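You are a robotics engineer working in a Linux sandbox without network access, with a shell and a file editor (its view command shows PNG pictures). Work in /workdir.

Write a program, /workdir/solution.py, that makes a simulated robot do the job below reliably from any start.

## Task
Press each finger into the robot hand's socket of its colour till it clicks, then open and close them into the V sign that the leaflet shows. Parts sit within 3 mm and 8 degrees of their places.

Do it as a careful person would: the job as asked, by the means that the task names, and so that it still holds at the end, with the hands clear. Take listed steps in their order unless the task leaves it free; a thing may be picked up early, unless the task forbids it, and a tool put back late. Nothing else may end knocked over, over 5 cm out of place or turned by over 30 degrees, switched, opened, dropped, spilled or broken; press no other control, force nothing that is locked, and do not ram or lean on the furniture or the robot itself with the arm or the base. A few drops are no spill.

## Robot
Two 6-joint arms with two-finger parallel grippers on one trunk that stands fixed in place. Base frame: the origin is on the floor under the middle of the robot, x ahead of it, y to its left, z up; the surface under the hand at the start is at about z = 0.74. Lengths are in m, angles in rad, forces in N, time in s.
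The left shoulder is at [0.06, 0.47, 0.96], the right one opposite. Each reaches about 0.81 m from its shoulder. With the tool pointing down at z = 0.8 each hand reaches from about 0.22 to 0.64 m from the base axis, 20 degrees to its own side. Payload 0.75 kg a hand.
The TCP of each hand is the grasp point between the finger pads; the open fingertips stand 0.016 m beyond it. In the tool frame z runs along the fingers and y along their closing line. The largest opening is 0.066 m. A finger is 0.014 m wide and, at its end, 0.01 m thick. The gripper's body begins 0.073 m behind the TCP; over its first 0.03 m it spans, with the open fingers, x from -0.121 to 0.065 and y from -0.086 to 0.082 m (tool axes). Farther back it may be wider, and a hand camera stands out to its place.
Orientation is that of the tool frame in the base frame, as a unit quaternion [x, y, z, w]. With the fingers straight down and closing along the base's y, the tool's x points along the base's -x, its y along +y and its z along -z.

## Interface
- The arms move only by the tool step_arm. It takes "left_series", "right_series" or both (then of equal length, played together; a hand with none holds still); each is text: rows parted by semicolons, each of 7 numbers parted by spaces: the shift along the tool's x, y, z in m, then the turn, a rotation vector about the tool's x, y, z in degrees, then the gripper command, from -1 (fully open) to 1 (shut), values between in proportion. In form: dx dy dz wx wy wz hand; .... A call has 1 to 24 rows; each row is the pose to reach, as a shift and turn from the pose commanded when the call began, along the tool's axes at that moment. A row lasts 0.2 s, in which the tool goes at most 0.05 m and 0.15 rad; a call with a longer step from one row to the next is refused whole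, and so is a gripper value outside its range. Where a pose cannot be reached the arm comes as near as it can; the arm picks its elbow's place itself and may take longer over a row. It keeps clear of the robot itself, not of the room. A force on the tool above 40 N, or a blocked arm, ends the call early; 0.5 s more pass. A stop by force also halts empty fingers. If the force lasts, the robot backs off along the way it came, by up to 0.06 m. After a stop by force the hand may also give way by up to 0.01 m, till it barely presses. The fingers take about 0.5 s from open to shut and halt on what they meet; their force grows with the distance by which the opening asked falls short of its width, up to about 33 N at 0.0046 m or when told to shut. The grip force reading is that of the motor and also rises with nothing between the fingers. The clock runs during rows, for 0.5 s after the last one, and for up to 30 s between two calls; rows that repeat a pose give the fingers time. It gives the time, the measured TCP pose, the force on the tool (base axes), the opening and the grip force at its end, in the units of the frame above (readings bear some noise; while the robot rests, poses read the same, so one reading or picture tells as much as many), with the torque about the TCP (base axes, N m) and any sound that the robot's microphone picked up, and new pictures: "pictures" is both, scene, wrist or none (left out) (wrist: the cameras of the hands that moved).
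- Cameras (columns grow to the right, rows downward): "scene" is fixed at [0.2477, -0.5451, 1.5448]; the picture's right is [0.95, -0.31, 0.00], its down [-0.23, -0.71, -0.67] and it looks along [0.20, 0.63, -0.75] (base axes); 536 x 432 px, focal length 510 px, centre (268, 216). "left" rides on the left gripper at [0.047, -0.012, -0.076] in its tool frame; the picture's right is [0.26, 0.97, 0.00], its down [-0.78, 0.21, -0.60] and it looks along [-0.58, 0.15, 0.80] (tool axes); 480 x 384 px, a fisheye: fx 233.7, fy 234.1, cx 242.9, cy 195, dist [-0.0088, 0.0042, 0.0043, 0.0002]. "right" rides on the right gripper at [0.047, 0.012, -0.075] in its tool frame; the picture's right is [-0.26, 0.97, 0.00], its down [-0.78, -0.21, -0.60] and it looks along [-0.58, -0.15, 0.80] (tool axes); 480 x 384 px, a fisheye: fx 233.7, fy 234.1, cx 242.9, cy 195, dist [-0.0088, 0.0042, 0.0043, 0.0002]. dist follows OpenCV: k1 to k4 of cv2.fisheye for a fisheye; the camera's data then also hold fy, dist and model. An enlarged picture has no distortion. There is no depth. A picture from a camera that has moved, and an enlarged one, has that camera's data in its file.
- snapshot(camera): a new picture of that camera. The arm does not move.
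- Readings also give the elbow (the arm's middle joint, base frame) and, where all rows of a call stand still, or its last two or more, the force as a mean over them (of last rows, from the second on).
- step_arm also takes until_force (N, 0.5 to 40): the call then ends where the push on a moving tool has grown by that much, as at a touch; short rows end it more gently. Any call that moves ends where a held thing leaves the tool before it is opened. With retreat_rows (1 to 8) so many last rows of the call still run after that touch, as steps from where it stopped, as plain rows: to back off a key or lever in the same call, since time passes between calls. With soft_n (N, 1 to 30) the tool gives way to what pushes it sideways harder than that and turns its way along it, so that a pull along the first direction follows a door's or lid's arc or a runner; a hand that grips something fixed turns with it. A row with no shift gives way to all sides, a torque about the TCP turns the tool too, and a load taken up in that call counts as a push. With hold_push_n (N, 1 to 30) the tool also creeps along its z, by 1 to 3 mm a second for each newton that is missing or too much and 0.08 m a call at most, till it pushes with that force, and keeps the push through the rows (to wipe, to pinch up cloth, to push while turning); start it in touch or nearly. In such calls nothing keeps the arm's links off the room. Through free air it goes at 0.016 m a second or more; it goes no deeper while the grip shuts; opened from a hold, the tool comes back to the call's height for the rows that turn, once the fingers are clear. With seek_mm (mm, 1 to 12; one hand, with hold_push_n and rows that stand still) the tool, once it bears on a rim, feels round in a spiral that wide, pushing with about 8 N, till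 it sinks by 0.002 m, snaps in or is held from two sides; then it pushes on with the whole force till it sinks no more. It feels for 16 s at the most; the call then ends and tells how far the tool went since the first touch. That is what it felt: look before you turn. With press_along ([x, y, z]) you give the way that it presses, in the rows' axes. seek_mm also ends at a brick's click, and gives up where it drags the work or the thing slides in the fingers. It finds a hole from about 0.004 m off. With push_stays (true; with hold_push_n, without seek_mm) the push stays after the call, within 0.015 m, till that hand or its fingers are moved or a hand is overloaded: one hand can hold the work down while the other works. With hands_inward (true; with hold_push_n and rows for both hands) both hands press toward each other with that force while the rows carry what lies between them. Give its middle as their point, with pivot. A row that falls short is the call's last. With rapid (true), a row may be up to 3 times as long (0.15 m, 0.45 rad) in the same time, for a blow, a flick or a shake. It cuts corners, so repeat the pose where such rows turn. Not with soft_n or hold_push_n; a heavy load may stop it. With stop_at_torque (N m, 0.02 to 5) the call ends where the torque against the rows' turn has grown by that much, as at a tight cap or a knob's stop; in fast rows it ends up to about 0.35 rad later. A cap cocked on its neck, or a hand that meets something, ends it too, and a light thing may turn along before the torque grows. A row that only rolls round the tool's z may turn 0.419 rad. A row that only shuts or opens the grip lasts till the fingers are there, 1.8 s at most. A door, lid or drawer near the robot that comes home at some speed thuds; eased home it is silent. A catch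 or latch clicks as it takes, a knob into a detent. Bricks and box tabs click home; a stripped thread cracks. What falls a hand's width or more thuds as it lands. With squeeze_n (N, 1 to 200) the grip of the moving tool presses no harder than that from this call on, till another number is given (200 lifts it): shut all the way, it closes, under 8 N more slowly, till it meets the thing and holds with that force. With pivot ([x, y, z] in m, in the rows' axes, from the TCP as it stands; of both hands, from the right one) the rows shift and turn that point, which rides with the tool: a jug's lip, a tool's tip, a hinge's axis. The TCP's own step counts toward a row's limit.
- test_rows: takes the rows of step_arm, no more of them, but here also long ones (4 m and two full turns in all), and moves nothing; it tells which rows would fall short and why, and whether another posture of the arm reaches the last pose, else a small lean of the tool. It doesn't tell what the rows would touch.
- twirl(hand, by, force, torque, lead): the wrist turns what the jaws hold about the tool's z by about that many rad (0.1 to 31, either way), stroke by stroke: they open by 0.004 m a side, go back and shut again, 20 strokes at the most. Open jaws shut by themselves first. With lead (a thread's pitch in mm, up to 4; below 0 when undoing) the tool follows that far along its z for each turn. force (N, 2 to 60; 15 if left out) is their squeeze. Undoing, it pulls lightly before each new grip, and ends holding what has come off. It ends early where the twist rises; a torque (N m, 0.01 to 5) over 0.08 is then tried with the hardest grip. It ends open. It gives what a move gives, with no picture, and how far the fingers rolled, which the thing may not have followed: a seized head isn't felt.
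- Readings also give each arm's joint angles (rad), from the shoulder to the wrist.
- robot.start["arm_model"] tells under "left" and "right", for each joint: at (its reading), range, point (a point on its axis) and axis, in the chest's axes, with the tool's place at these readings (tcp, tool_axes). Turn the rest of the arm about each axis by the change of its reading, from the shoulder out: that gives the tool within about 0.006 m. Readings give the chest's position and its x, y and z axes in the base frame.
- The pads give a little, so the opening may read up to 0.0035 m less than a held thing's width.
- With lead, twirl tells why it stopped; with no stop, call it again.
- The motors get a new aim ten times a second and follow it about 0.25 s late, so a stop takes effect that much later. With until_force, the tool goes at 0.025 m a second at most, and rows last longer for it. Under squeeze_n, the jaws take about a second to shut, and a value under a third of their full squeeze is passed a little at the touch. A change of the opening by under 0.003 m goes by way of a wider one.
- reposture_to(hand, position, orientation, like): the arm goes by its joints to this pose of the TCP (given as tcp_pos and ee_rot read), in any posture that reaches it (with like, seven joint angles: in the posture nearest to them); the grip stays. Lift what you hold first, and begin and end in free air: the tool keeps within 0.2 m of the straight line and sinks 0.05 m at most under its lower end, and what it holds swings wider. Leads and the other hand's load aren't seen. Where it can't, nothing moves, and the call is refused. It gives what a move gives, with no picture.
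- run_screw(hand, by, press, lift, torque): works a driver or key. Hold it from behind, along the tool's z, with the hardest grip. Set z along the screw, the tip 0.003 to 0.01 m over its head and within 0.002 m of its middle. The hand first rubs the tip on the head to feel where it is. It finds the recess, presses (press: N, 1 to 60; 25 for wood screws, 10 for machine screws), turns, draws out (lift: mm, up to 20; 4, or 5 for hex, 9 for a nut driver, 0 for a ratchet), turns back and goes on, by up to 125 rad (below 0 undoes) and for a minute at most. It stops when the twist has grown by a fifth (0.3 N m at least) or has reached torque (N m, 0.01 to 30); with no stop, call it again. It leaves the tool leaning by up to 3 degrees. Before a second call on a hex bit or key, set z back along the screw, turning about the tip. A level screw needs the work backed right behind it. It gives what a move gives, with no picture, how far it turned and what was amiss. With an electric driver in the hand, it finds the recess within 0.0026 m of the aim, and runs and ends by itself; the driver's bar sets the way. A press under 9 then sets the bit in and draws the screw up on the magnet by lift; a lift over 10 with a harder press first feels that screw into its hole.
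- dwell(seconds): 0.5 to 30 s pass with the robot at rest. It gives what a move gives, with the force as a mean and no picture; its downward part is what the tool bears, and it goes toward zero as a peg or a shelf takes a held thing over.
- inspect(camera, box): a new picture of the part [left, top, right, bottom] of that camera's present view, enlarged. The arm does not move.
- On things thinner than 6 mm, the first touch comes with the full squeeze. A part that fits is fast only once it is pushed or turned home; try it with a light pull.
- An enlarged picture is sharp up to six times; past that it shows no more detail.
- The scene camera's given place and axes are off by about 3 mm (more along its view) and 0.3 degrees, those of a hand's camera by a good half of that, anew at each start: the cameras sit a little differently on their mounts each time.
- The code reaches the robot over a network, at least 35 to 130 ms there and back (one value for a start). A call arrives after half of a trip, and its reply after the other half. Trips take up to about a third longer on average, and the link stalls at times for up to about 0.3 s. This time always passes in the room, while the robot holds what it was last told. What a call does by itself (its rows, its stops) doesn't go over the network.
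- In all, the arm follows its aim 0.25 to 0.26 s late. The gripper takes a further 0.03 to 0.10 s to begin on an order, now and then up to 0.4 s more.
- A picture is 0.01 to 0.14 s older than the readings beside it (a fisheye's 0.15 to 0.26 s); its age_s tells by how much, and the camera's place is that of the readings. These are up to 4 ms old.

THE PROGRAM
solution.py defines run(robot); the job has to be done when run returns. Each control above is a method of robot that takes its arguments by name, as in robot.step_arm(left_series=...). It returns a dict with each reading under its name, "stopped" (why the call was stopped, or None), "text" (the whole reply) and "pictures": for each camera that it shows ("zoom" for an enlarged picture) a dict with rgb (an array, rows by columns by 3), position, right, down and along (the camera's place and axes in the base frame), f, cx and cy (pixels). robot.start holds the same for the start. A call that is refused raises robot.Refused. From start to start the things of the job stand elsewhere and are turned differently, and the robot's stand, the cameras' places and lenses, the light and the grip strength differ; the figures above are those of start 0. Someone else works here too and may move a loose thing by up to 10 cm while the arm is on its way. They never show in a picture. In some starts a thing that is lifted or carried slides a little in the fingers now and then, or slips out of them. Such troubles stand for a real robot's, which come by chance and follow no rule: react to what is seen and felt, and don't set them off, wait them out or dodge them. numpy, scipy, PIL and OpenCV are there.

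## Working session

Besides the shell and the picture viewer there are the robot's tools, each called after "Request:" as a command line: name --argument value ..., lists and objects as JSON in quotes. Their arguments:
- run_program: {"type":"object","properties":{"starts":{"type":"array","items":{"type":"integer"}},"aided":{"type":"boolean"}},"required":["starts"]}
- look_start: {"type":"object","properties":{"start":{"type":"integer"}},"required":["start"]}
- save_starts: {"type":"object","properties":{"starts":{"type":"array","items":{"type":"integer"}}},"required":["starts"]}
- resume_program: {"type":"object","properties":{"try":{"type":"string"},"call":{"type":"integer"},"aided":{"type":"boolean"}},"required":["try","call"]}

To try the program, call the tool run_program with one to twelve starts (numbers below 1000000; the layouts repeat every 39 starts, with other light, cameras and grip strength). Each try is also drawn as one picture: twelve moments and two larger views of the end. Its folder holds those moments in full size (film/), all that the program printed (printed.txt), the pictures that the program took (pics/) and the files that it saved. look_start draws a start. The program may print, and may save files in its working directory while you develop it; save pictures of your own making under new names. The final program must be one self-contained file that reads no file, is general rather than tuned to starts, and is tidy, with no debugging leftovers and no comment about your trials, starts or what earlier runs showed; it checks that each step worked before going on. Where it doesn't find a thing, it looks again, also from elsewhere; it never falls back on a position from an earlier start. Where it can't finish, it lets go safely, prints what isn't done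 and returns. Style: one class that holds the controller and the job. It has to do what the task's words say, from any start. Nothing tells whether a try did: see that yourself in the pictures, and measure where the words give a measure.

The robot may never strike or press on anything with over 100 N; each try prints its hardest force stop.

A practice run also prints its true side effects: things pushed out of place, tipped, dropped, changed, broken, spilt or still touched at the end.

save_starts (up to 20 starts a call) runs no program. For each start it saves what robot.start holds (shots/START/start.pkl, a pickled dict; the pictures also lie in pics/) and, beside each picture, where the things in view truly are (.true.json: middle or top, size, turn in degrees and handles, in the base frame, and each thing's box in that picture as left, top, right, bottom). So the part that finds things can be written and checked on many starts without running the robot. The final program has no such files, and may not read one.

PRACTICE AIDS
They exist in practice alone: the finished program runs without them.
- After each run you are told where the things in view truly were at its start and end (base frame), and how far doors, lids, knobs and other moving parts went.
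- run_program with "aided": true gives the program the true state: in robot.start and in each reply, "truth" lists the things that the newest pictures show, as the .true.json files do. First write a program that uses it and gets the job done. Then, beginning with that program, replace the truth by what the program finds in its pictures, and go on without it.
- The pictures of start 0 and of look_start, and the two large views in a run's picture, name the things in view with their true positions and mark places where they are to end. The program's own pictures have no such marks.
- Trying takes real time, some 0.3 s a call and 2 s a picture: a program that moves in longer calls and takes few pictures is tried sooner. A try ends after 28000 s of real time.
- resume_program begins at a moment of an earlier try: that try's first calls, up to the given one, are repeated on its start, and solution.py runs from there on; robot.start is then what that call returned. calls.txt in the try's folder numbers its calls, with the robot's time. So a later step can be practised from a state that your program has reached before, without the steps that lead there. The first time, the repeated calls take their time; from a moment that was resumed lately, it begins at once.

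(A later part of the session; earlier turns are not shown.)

Request:
run_program --starts '[200,201,203,205,206,211]'

```text
start 200: the program ran to its end; ended at 1576 s after 786 calls; force stops 0; side effects: none; picture: runs/034_start200/film.png
truly, at the start (base frame, m): printed robot hand middle [0.413, 0.133, 0.818], turned 56.0 degrees; printed index finger middle [0.441, -0.13, 0.78], turned -98.0 degrees; printed long finger middle [0.421, -0.267, 0.78], turned -98.0 degrees; printed ring finger middle [0.428, -0.221, 0.78], turned -98.0 degrees; printed little finger middle [0.448, -0.085, 0.78], turned -98.0 degrees; printed thumb middle [0.435, -0.176, 0.78], turned -98.0 degrees; index finger tip middle [0.44, -0.142, 0.85], turned to 0.0 degrees (shut 0.0, open 95.0); ring finger tip middle [0.429, -0.214, 0.852], turned to 0.0 degrees (shut 0.0, open 95.0); thumb tip middle [0.435, -0.176, 0.82], turned to 0.0 degrees (shut 0.0, open 95.0); index finger link middle [0.441, -0.135, 0.814], turned to 0.0 degrees (shut 0.0, open 95.0); little finger link middle [0.43, -0.082, 0.795], turned to 85.0 degrees (shut 0.0, open 95.0); ring finger link middle [0.428, -0.219, 0.814], turned to 0.0 degrees (shut 0.0, open 95.0); little finger tip middle [0.411, -0.081, 0.782], turned to 85.0 degrees (shut 0.0, open 95.0); green plug middle [0.291, 0.286, 0.746], turned -180.0 degrees; yellow plug middle [0.381, 0.278, 0.746], turned -180.0 degrees; long finger link middle [0.398, -0.263, 0.795], turned to 85.0 degrees (shut 0.0, open 95.0)
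truly, at the end (base frame, m): printed robot hand middle [0.396, 0.146, 0.818], turned -82.0 degrees; printed index finger middle [0.401, 0.112, 0.9], turned -82.0 degrees; printed long finger middle [0.397, 0.135, 0.9], turned -82.0 degrees; printed ring finger middle [0.394, 0.159, 0.9], turned -83.0 degrees; printed little finger middle [0.391, 0.183, 0.9], turned -82.0 degrees; printed thumb middle [0.381, 0.081, 0.838], turned -82.0 degrees; heater cover middle [0.406, -0.58, 0.818], turned -90.0 degrees; little finger link middle [0.374, 0.181, 0.914], turned to 90.2 degrees (shut 0.0, open 95.0); new nozzle middle [0.366, -0.455, 0.766], turned 90.0 degrees; little finger tip middle [0.356, 0.176, 0.901], turned to 85.0 degrees (shut 0.0, open 95.0); long finger tip middle [0.396, 0.143, 0.978], turned to 1.8 degrees (shut 0.0, open 95.0); ring finger link middle [0.374, 0.157, 0.916], turned to 85.7 degrees (shut 0.0, open 95.0); nozzle block middle [0.366, -0.455, 0.753], turned -90.0 degrees; ring finger tip middle [0.353, 0.152, 0.9], turned to 92.4 degrees (shut 0.0, open 95.0); long finger link middle [0.397, 0.138, 0.937], turned to 0.0 degrees (shut 0.0, open 95.0); red plug middle [0.336, 0.313, 0.746], turned -180.0 degrees
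truly, parts that move: index finger tip turns from 0 (shut) to 95 (open) degrees: 0 at the start, 0 to 1.6 on the way, 1.2 at the end; ring finger tip turns from 0 (shut) to 95 (open) degrees: 0 at the start, 0 to 92.4 on the way, 92.4 at the end; thumb tip turns from 0 (shut) to 95 (open) degrees: 0 at the start, 0 to 82.1 on the way, 82.1 at the end; index finger link turns from 0 (shut) to 95 (open) degrees: 0 at the start, 0 to 0 on the way, 0 at the end; little finger link turns from 0 (shut) to 95 (open) degrees: 85 at the start, 85 to 90.2 on the way, 90.2 at the end; ring finger link turns from 0 (shut) to 95 (open) degrees: 0 at the start, 0 to 85.7 on the way, 85.7 at the end; little finger tip turns from 0 (shut) to 95 (open) degrees: 85 at the start, 85 to 85.1 on the way, 85 at the end; long finger link turns from 0 (shut) to 95 (open) degrees: 85 at the start, -0 to 87.4 on the way, 0 at the end
The hand shows the V sign.

start 201: the program ran to its end; ended at 1612 s after 779 calls; force stops 0; side effects: none; picture: runs/034_start201/film.png
truly, at the start (base frame, m): printed robot hand middle [0.344, 0.102, 0.818], turned 111.0 degrees; printed index finger middle [0.361, -0.169, 0.78], turned -96.0 degrees; printed long finger middle [0.345, -0.306, 0.78], turned -96.0 degrees; printed ring finger middle [0.351, -0.26, 0.78], turned -96.0 degrees; printed little finger middle [0.365, -0.123, 0.78], turned -96.0 degrees; printed thumb middle [0.356, -0.215, 0.78], turned -96.0 degrees; index finger tip middle [0.36, -0.181, 0.85], turned to 0.0 degrees (shut 0.0, open 95.0); ring finger tip middle [0.352, -0.253, 0.852], turned to 0.0 degrees (shut 0.0, open 95.0); thumb tip middle [0.356, -0.215, 0.82], turned to 0.0 degrees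 (shut 0.0, open 95.0); index finger link middle [0.36, -0.173, 0.814], turned to 0.0 degrees (shut 0.0, open 95.0); little finger link middle [0.348, -0.121, 0.795], turned to 85.0 degrees (shut 0.0, open 95.0); ring finger link middle [0.351, -0.258, 0.814], turned to 0.0 degrees (shut 0.0, open 95.0); little finger tip middle [0.329, -0.121, 0.782], turned to 85.0 degrees (shut 0.0, open 95.0); long finger link middle [0.322, -0.303, 0.795], turned to 85.0 degrees (shut 0.0, open 95.0); yellow plug middle [0.331, 0.277, 0.746], turned 180.0 degrees; finger holder middle [0.364, -0.216, 0.758], turned -96.0 degrees
truly, at the end (base frame, m): printed robot hand middle [0.345, 0.102, 0.818], turned 110.0 degrees; printed index finger middle [0.333, 0.135, 0.9], turned 110.0 degrees; printed long finger middle [0.342, 0.112, 0.9], turned 111.0 degrees; printed ring finger middle [0.35, 0.09, 0.9], turned 110.0 degrees; printed little finger middle [0.358, 0.067, 0.9], turned 111.0 degrees; printed thumb middle [0.346, 0.169, 0.838], turned 109.0 degrees; heater cover middle [0.356, -0.58, 0.818], turned -90.0 degrees; index finger tip middle [0.331, 0.146, 0.97], turned to 0.2 degrees (shut 0.0, open 95.0); new nozzle middle [0.316, -0.455, 0.766], turned 90.0 degrees; nozzle block middle [0.316, -0.455, 0.753], turned -90.0 degrees; index finger link middle [0.332, 0.139, 0.934], turned to 1.4 degrees (shut 0.0, open 95.0); long finger tip middle [0.345, 0.105, 0.978], turned to 2.7 degrees (shut 0.0, open 95.0); long finger link middle [0.343, 0.11, 0.937], turned to 0.0 degrees (shut 0.0, open 95.0); red plug middle [0.286, 0.312, 0.746], turned 180.0 degrees; scrap tray middle [0.456, -0.455, 0.751], turned -90.0 degrees; blue plug middle [0.376, 0.302, 0.746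], turned 180.0 degrees
truly, parts that move: index finger tip turns from 0 (shut) to 95 (open) degrees: 0 at the start, 0 to 0.2 on the way, 0.2 at the end; ring finger tip turns from 0 (shut) to 95 (open) degrees: 0 at the start, 0 to 87.6 on the way, 87.6 at the end; thumb tip turns from 0 (shut) to 95 (open) degrees: 0 at the start, 0 to 86.3 on the way, 86.3 at the end; index finger link turns from 0 (shut) to 95 (open) degrees: 0 at the start, 0 to 1.4 on the way, 1.4 at the end; little finger link turns from 0 (shut) to 95 (open) degrees: 85 at the start, 85 to 86.8 on the way, 86.8 at the end; ring finger link turns from 0 (shut) to 95 (open) degrees: 0 at the start, 0 to 87.6 on the way, 87.6 at the end; little finger tip turns from 0 (shut) to 95 (open) degrees: 85 at the start, 85 to 85.1 on the way, 85.1 at the end; long finger link turns from 0 (shut) to 95 (open) degrees: 85 at the start, -0 to 86.1 on the way, 0 at the end
The hand shows the V sign.

start 203: the program ran to its end; ended at 1146 s after 660 calls; force stops 0; side effects: none; picture: runs/034_start203/film.png
truly, at the start (base frame, m): printed robot hand middle [0.37, 0.096, 0.818], turned -31.0 degrees; printed index finger middle [0.307, -0.147, 0.78], turned -82.0 degrees; printed long finger middle [0.326, -0.284, 0.78], turned -82.0 degrees; printed ring finger middle [0.32, -0.238, 0.78], turned -82.0 degrees; printed little finger middle [0.3, -0.102, 0.78], turned -82.0 degrees; printed thumb middle [0.314, -0.193, 0.78], turned -82.0 degrees; ring finger tip middle [0.319, -0.231, 0.852], turned to 0.0 degrees (shut 0.0, open 95.0); index finger tip middle [0.309, -0.159, 0.85], turned to 0.0 degrees (shut 0.0, open 95.0); thumb tip middle [0.314, -0.193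, 0.82], turned to 0.0 degrees (shut 0.0, open 95.0); ring finger link middle [0.32, -0.236, 0.814], turned to 0.0 degrees (shut 0.0, open 95.0); index finger link middle [0.308, -0.151, 0.814], turned to 0.0 degrees (shut 0.0, open 95.0); little finger link middle [0.282, -0.104, 0.795], turned to 85.0 degrees (shut 0.0, open 95.0); long finger link middle [0.303, -0.287, 0.795], turned to 85.0 degrees (shut 0.0, open 95.0); little finger tip middle [0.264, -0.108, 0.782], turned to 85.0 degrees (shut 0.0, open 95.0); long finger tip middle [0.279, -0.292, 0.777], turned to 85.0 degrees (shut 0.0, open 95.0); finger holder middle [0.322, -0.192, 0.758], turned -82.0 degrees
truly, at the end (base frame, m): printed robot hand middle [0.37, 0.096, 0.818], turned -31.0 degrees; printed index finger middle [0.4, 0.078, 0.9], turned -30.0 degrees; printed long finger middle [0.379, 0.09, 0.9], turned -30.0 degrees; printed ring finger middle [0.358, 0.103, 0.9], turned -31.0 degrees; printed little finger middle [0.338, 0.115, 0.9], turned -31.0 degrees; printed thumb middle [0.412, 0.043, 0.838], turned -30.0 degrees; heater cover middle [0.406, -0.58, 0.818], turned -90.0 degrees; new nozzle middle [0.366, -0.455, 0.766], turned 90.0 degrees; nozzle block middle [0.366, -0.455, 0.753], turned -90.0 degrees; red plug middle [0.336, 0.313, 0.746], turned -180.0 degrees; long finger tip middle [0.372, 0.093, 0.978], turned to 3.3 degrees (shut 0.0, open 95.0); green plug middle [0.291, 0.286, 0.746], turned -180.0 degrees; little finger link middle [0.329, 0.1, 0.915], turned to 86.5 degrees (shut 0.0, open 95.0); long finger link middle [0.377, 0.092, 0.937], turned to 0.0 degrees (shut 0.0, open 95.0); yellow plug middle [0.381, 0.278, 0.746], turned -180.0 degrees; blue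 plug middle [0.426, 0.303, 0.746], turned -180.0 degrees
truly, parts that move: ring finger tip turns from 0 (shut) to 95 (open) degrees: 0 at the start, 0 to 86.6 on the way, 86.6 at the end; index finger tip turns from 0 (shut) to 95 (open) degrees: 0 at the start, 0 to 0.8 on the way, 0 at the end; thumb tip turns from 0 (shut) to 95 (open) degrees: 0 at the start, 0 to 87 on the way, 87 at the end; ring finger link turns from 0 (shut) to 95 (open) degrees: 0 at the start, 0 to 86.3 on the way, 86.3 at the end; index finger link turns from 0 (shut) to 95 (open) degrees: 0 at the start, 0 to 1.2 on the way, 1.2 at the end; little finger link turns from 0 (shut) to 95 (open) degrees: 85 at the start, 85 to 86.5 on the way, 86.5 at the end; long finger link turns from 0 (shut) to 95 (open) degrees: 85 at the start, -0 to 86.4 on the way, 0 at the end; little finger tip turns from 0 (shut) to 95 (open) degrees: 85 at the start, 85 to 85.1 on the way, 85.1 at the end
The hand shows the V sign.

start 205: the program ran to its end; ended at 1576 s after 858 calls; force stops 0; side effects: none; picture: runs/034_start205/film.png
truly, at the start (base frame, m): printed robot hand middle [0.366, 0.049, 0.818], turned 97.0 degrees; printed index finger middle [0.311, -0.154, 0.78], turned -81.0 degrees; printed long finger middle [0.332, -0.291, 0.78], turned -81.0 degrees; printed ring finger middle [0.325, -0.245, 0.78], turned -81.0 degrees; printed little finger middle [0.303, -0.109, 0.78], turned -81.0 degrees; printed thumb middle [0.318, -0.2, 0.78], turned -81.0 degrees; ring finger tip middle [0.324, -0.238, 0.852], turned to 0.0 degrees (shut 0.0, open 95.0); index finger tip middle [0.313, -0.166, 0.85], turned to 0.0 degrees (shut 0.0, open 95.0); thumb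 tip middle [0.318, -0.2, 0.82], turned to 0.0 degrees (shut 0.0, open 95.0); ring finger link middle [0.325, -0.243, 0.814], turned to 0.0 degrees (shut 0.0, open 95.0); index finger link middle [0.312, -0.158, 0.814], turned to 0.0 degrees (shut 0.0, open 95.0); long finger link middle [0.309, -0.294, 0.795], turned to 85.0 degrees (shut 0.0, open 95.0); little finger link middle [0.286, -0.111, 0.795], turned to 85.0 degrees (shut 0.0, open 95.0); long finger tip middle [0.284, -0.3, 0.777], turned to 85.0 degrees (shut 0.0, open 95.0); finger holder middle [0.326, -0.199, 0.758], turned -81.0 degrees; little finger tip middle [0.268, -0.116, 0.782], turned to 85.0 degrees (shut 0.0, open 95.0)
truly, at the end (base frame, m): printed robot hand middle [0.366, 0.049, 0.818], turned 97.0 degrees; printed index finger middle [0.362, 0.084, 0.9], turned 95.0 degrees; printed long finger middle [0.365, 0.06, 0.9], turned 97.0 degrees; printed ring finger middle [0.368, 0.036, 0.9], turned 97.0 degrees; printed little finger middle [0.37, 0.012, 0.9], turned 95.0 degrees; printed thumb middle [0.383, 0.114, 0.838], turned 96.0 degrees; new nozzle middle [0.316, -0.505, 0.766], turned 90.0 degrees; heater cover middle [0.356, -0.63, 0.818], turned -90.0 degrees; nozzle block middle [0.316, -0.505, 0.753], turned -90.0 degrees; index finger tip middle [0.362, 0.096, 0.97], turned to 0.5 degrees (shut 0.0, open 95.0); scrap tray middle [0.456, -0.505, 0.751], turned -90.0 degrees; red plug middle [0.286, 0.263, 0.746], turned -180.0 degrees; index finger link middle [0.362, 0.088, 0.934], turned to 0.5 degrees (shut 0.0, open 95.0); blue plug middle [0.376, 0.253, 0.746], turned -180.0 degrees; yellow plug middle [0.331, 0.228, 0.746], turned -180.0 degrees; green plug middle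 [0.241, 0.236, 0.746], turned -180.0 degrees
truly, parts that move: ring finger tip turns from 0 (shut) to 95 (open) degrees: 0 at the start, 0 to 84.9 on the way, 84.9 at the end; index finger tip turns from 0 (shut) to 95 (open) degrees: 0 at the start, 0 to 0.6 on the way, 0.5 at the end; thumb tip turns from 0 (shut) to 95 (open) degrees: 0 at the start, 0 to 83.9 on the way, 83.9 at the end; ring finger link turns from 0 (shut) to 95 (open) degrees: 0 at the start, 0 to 86.3 on the way, 86.3 at the end; index finger link turns from 0 (shut) to 95 (open) degrees: 0 at the start, 0 to 0.5 on the way, 0.5 at the end; long finger link turns from 0 (shut) to 95 (open) degrees: 85 at the start, -0 to 86 on the way, 0 at the end; little finger link turns from 0 (shut) to 95 (open) degrees: 85 at the start, 85 to 86.5 on the way, 86.5 at the end; long finger tip turns from 0 (shut) to 95 (open) degrees: 85 at the start, 4.8 to 85.5 on the way, 4.8 at the end
The hand shows the V sign.

start 206: the program ran to its end; ended at 1630 s after 845 calls; force stops 0; side effects: none; picture: runs/034_start206/film.png
truly, at the start (base frame, m): printed robot hand middle [0.305, 0.201, 0.818], turned 83.0 degrees; printed index finger middle [0.421, -0.031, 0.78], turned -86.0 degrees; printed long finger middle [0.431, -0.168, 0.78], turned -86.0 degrees; printed ring finger middle [0.428, -0.122, 0.78], turned -86.0 degrees; printed little finger middle [0.417, 0.015, 0.78], turned -86.0 degrees; printed thumb middle [0.425, -0.077, 0.78], turned -86.0 degrees; ring finger tip middle [0.428, -0.115, 0.852], turned to 0.0 degrees (shut 0.0, open 95.0); index finger tip middle [0.422, -0.043, 0.85], turned to 0.0 degrees (shut 0.0, open 95.0); thumb tip middle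 [0.425, -0.077, 0.82], turned to 0.0 degrees (shut 0.0, open 95.0); ring finger link middle [0.428, -0.12, 0.814], turned to 0.0 degrees (shut 0.0, open 95.0); index finger link middle [0.422, -0.035, 0.814], turned to 0.0 degrees (shut 0.0, open 95.0); long finger link middle [0.408, -0.17, 0.795], turned to 85.0 degrees (shut 0.0, open 95.0); long finger tip middle [0.383, -0.174, 0.777], turned to 85.0 degrees (shut 0.0, open 95.0); little finger link middle [0.4, 0.014, 0.795], turned to 85.0 degrees (shut 0.0, open 95.0); little finger tip middle [0.381, 0.011, 0.782], turned to 85.0 degrees (shut 0.0, open 95.0); finger holder middle [0.433, -0.076, 0.758], turned -86.0 degrees
truly, at the end (base frame, m): printed robot hand middle [0.305, 0.202, 0.818], turned 83.0 degrees; printed index finger middle [0.309, 0.236, 0.9], turned 82.0 degrees; printed long finger middle [0.306, 0.212, 0.9], turned 83.0 degrees; printed ring finger middle [0.303, 0.188, 0.9], turned 82.0 degrees; printed little finger middle [0.3, 0.165, 0.9], turned 83.0 degrees; printed thumb middle [0.337, 0.261, 0.838], turned 82.0 degrees; index finger tip middle [0.311, 0.248, 0.97], turned to 0.0 degrees (shut 0.0, open 95.0); index finger link middle [0.31, 0.24, 0.934], turned to 0.0 degrees (shut 0.0, open 95.0); long finger tip middle [0.305, 0.205, 0.978], turned to 0.0 degrees (shut 0.0, open 95.0); heater cover middle [0.356, -0.48, 0.818], turned -90.0 degrees; long finger link middle [0.306, 0.21, 0.937], turned to 0.0 degrees (shut 0.0, open 95.0); ring finger link middle [0.324, 0.186, 0.916], turned to 85.3 degrees (shut 0.0, open 95.0); thumb tip middle [0.333, 0.235, 0.854], turned to 85.6 degrees (shut 0.0, open 95.0); ring finger tip middle [0.347, 0.184, 0.901], turned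 to 84.6 degrees (shut 0.0, open 95.0); new nozzle middle [0.316, -0.355, 0.766], turned 90.0 degrees; little finger link middle [0.317, 0.162, 0.915], turned to 86.7 degrees (shut 0.0, open 95.0)
truly, parts that move: ring finger tip turns from 0 (shut) to 95 (open) degrees: 0 at the start, 0 to 84.6 on the way, 84.6 at the end; index finger tip turns from 0 (shut) to 95 (open) degrees: 0 at the start, 0 to 0.8 on the way, 0 at the end; thumb tip turns from 0 (shut) to 95 (open) degrees: 0 at the start, 0 to 85.6 on the way, 85.6 at the end; ring finger link turns from 0 (shut) to 95 (open) degrees: 0 at the start, 0 to 85.3 on the way, 85.3 at the end; index finger link turns from 0 (shut) to 95 (open) degrees: 0 at the start, 0 to 0.2 on the way, 0 at the end; long finger link turns from 0 (shut) to 95 (open) degrees: 85 at the start, -0 to 86.4 on the way, 0 at the end; long finger tip turns from 0 (shut) to 95 (open) degrees: 85 at the start, -0 to 85.1 on the way, 0 at the end; little finger link turns from 0 (shut) to 95 (open) degrees: 85 at the start, 84.9 to 86.7 on the way, 86.7 at the end
The hand shows the V sign.

start 211: the program ran to its end; ended at 1598 s after 868 calls; force stops 0; side effects: none; picture: runs/034_start211/film.png
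truly, at the start (base frame, m): printed robot hand middle [0.473, 0.181, 0.818], turned 103.0 degrees; printed index finger middle [0.348, -0.035, 0.78], turned -87.0 degrees; printed long finger middle [0.354, -0.173, 0.78], turned -87.0 degrees; printed ring finger middle [0.353, -0.127, 0.78], turned -87.0 degrees; printed little finger middle [0.345, 0.011, 0.78], turned -87.0 degrees; printed thumb middle [0.351, -0.081, 0.78], turned -87.0 degrees; ring finger tip middle [0.352, -0.12, 0.852], turned to 0.0 degrees (shut 0.0, open 95.0); index finger tip middle [0.349, -0.047, 0.85], turned to 0.0 degrees (shut 0.0, open 95.0); thumb tip middle [0.351, -0.081, 0.82], turned to 0.0 degrees (shut 0.0, open 95.0); ring finger link middle [0.353, -0.124, 0.814], turned to 0.0 degrees (shut 0.0, open 95.0); index finger link middle [0.348, -0.039, 0.814], turned to 0.0 degrees (shut 0.0, open 95.0); long finger link middle [0.331, -0.174, 0.795], turned to 85.0 degrees (shut 0.0, open 95.0); little finger link middle [0.328, 0.01, 0.795], turned to 85.0 degrees (shut 0.0, open 95.0); long finger tip middle [0.307, -0.177, 0.777], turned to 85.0 degrees (shut 0.0, open 95.0); little finger tip middle [0.309, 0.008, 0.782], turned to 85.0 degrees (shut 0.0, open 95.0); finger holder middle [0.359, -0.08, 0.758], turned -87.0 degrees
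truly, at the end (base frame, m): printed robot hand middle [0.473, 0.181, 0.818], turned 103.0 degrees; printed index finger middle [0.465, 0.215, 0.9], turned 103.0 degrees; printed long finger middle [0.471, 0.191, 0.9], turned 104.0 degrees; printed ring finger middle [0.476, 0.168, 0.9], turned 103.0 degrees; printed little finger middle [0.481, 0.144, 0.9], turned 103.0 degrees; printed thumb middle [0.483, 0.247, 0.838], turned 102.0 degrees; index finger tip middle [0.464, 0.226, 0.97], turned to 0.0 degrees (shut 0.0, open 95.0); heater cover middle [0.456, -0.48, 0.818], turned -90.0 degrees; index finger link middle [0.465, 0.219, 0.934], turned to 0.8 degrees (shut 0.0, open 95.0); long finger tip middle [0.473, 0.184, 0.978], turned to 0.0 degrees (shut 0.0, open 95.0); long finger link middle [0.471, 0.188, 0.937], turned to 0.0 degrees (shut 0.0, open 95.0); green plug middle [0.341, 0.385, 0.746], turned 180.0 degrees; new nozzle middle [0.416, -0.355, 0.766], turned 90.0 degrees; red plug middle [0.386, 0.412, 0.746], turned 180.0 degrees; nozzle block middle [0.416, -0.355, 0.753], turned -90.0 degrees; yellow plug middle [0.431, 0.377, 0.746], turned 180.0 degrees
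truly, parts that move: ring finger tip turns from 0 (shut) to 95 (open) degrees: 0 at the start, 0 to 85.7 on the way, 85.7 at the end; index finger tip turns from 0 (shut) to 95 (open) degrees: 0 at the start, 0 to 0.5 on the way, 0 at the end; thumb tip turns from 0 (shut) to 95 (open) degrees: 0 at the start, 0 to 84 on the way, 84 at the end; ring finger link turns from 0 (shut) to 95 (open) degrees: 0 at the start, 0 to 83.4 on the way, 83.4 at the end; index finger link turns from 0 (shut) to 95 (open) degrees: 0 at the start, 0 to 0.8 on the way, 0.8 at the end; long finger link turns from 0 (shut) to 95 (open) degrees: 85 at the start, -0 to 86.7 on the way, 0 at the end; little finger link turns from 0 (shut) to 95 (open) degrees: 85 at the start, 85 to 86.9 on the way, 86.9 at the end; long finger tip turns from 0 (shut) to 95 (open) degrees: 85 at the start, 0 to 85 on the way, 0 at the end
The hand shows the V sign.
```

View /workdir/runs/034_start200/film.png

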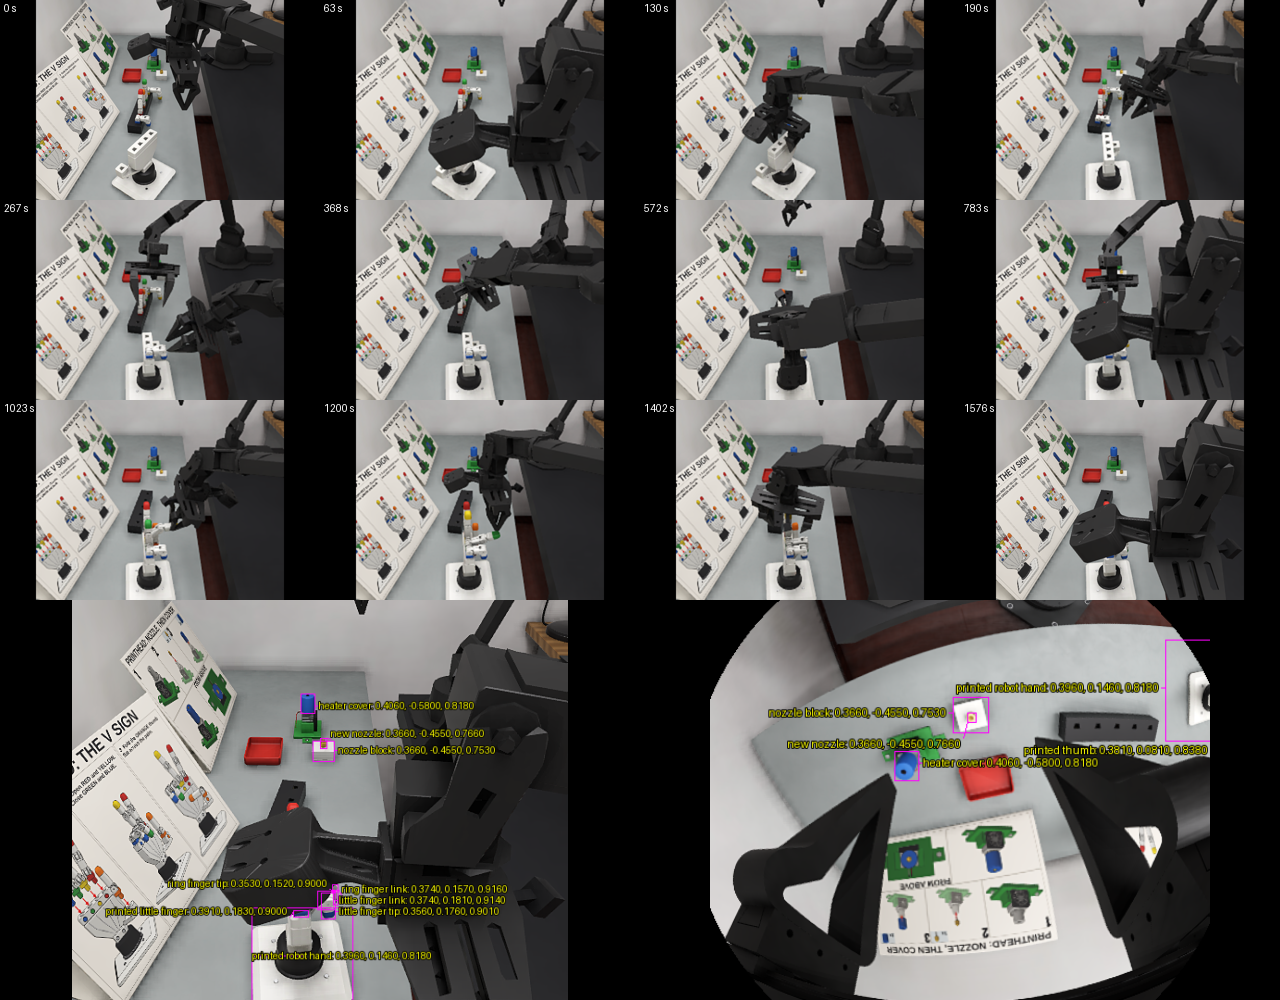

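```bash
cd /workdir; ls runs/034_start200 runs/034_start200/film; ls runs/034_start200/pics | tail -4; cat runs/034_*/printed.txt; grep -c -i "snap" runs/034_*/calls.txt; tail -3 runs/034_start200/calls.txt | cut -c1-200; df -h /workdir | tail -1
```

```text
runs/034_start200:
calls.txt
film
film.png
pics
printed.txt
solution.py

runs/034_start200/film:
00_0s.png
01_63s.png
02_130s.png
03_190s.png
04_267s.png
05_368s.png
06_572s.png
07_783s.png
08_1023s.png
09_1200s.png
10_1402s.png
11_1576s.png
837_zoom.json
837_zoom.png
838_zoom.json
838_zoom.png
The hand shows the V sign.
The hand shows the V sign.
The hand shows the V sign.
The hand shows the V sign.
The hand shows the V sign.
The hand shows the V sign.
runs/034_start200/calls.txt:2
runs/034_start201/calls.txt:2
runs/034_start203/calls.txt:2
runs/034_start205/calls.txt:2
runs/034_start206/calls.txt:2
runs/034_start211/calls.txt:2
784 1568.9 s step_arm
785 1574.1 s step_arm
786 1575.7 s step_arm
/dev/vda        252G  5.3G   76G   7% /
```

```bash
cd /workdir && cat > tmp/ends.py <<'EOF'
import sys,glob,cv2,numpy as np,re
ims=[]
for d in sorted(glob.glob('/workdir/runs/%s_*'%sys.argv[1])):
    f=sorted(glob.glob(d+'/pics/*_zoom.png'),key=lambda p:int(re.findall(r'(\d+)_zoom',p)[0]))[-2:]
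    col=[cv2.resize(cv2.imread(p),(300,300),interpolation=cv2.INTER_AREA) for p in f]
    cv2.putText(col[0],d.split('start')[-1],(4,18),0,0.6,(0,0,255),2); ims.append(np.hstack(col))
while len(ims)%2: ims.append(ims[0]*0)
cv2.imwrite('/workdir/tmp/v.png',np.vstack([np.hstack(ims[i:i+2]) for i in range(0,len(ims),2)]))
EOF
python tmp/ends.py 034
```

```text
(no output)
```

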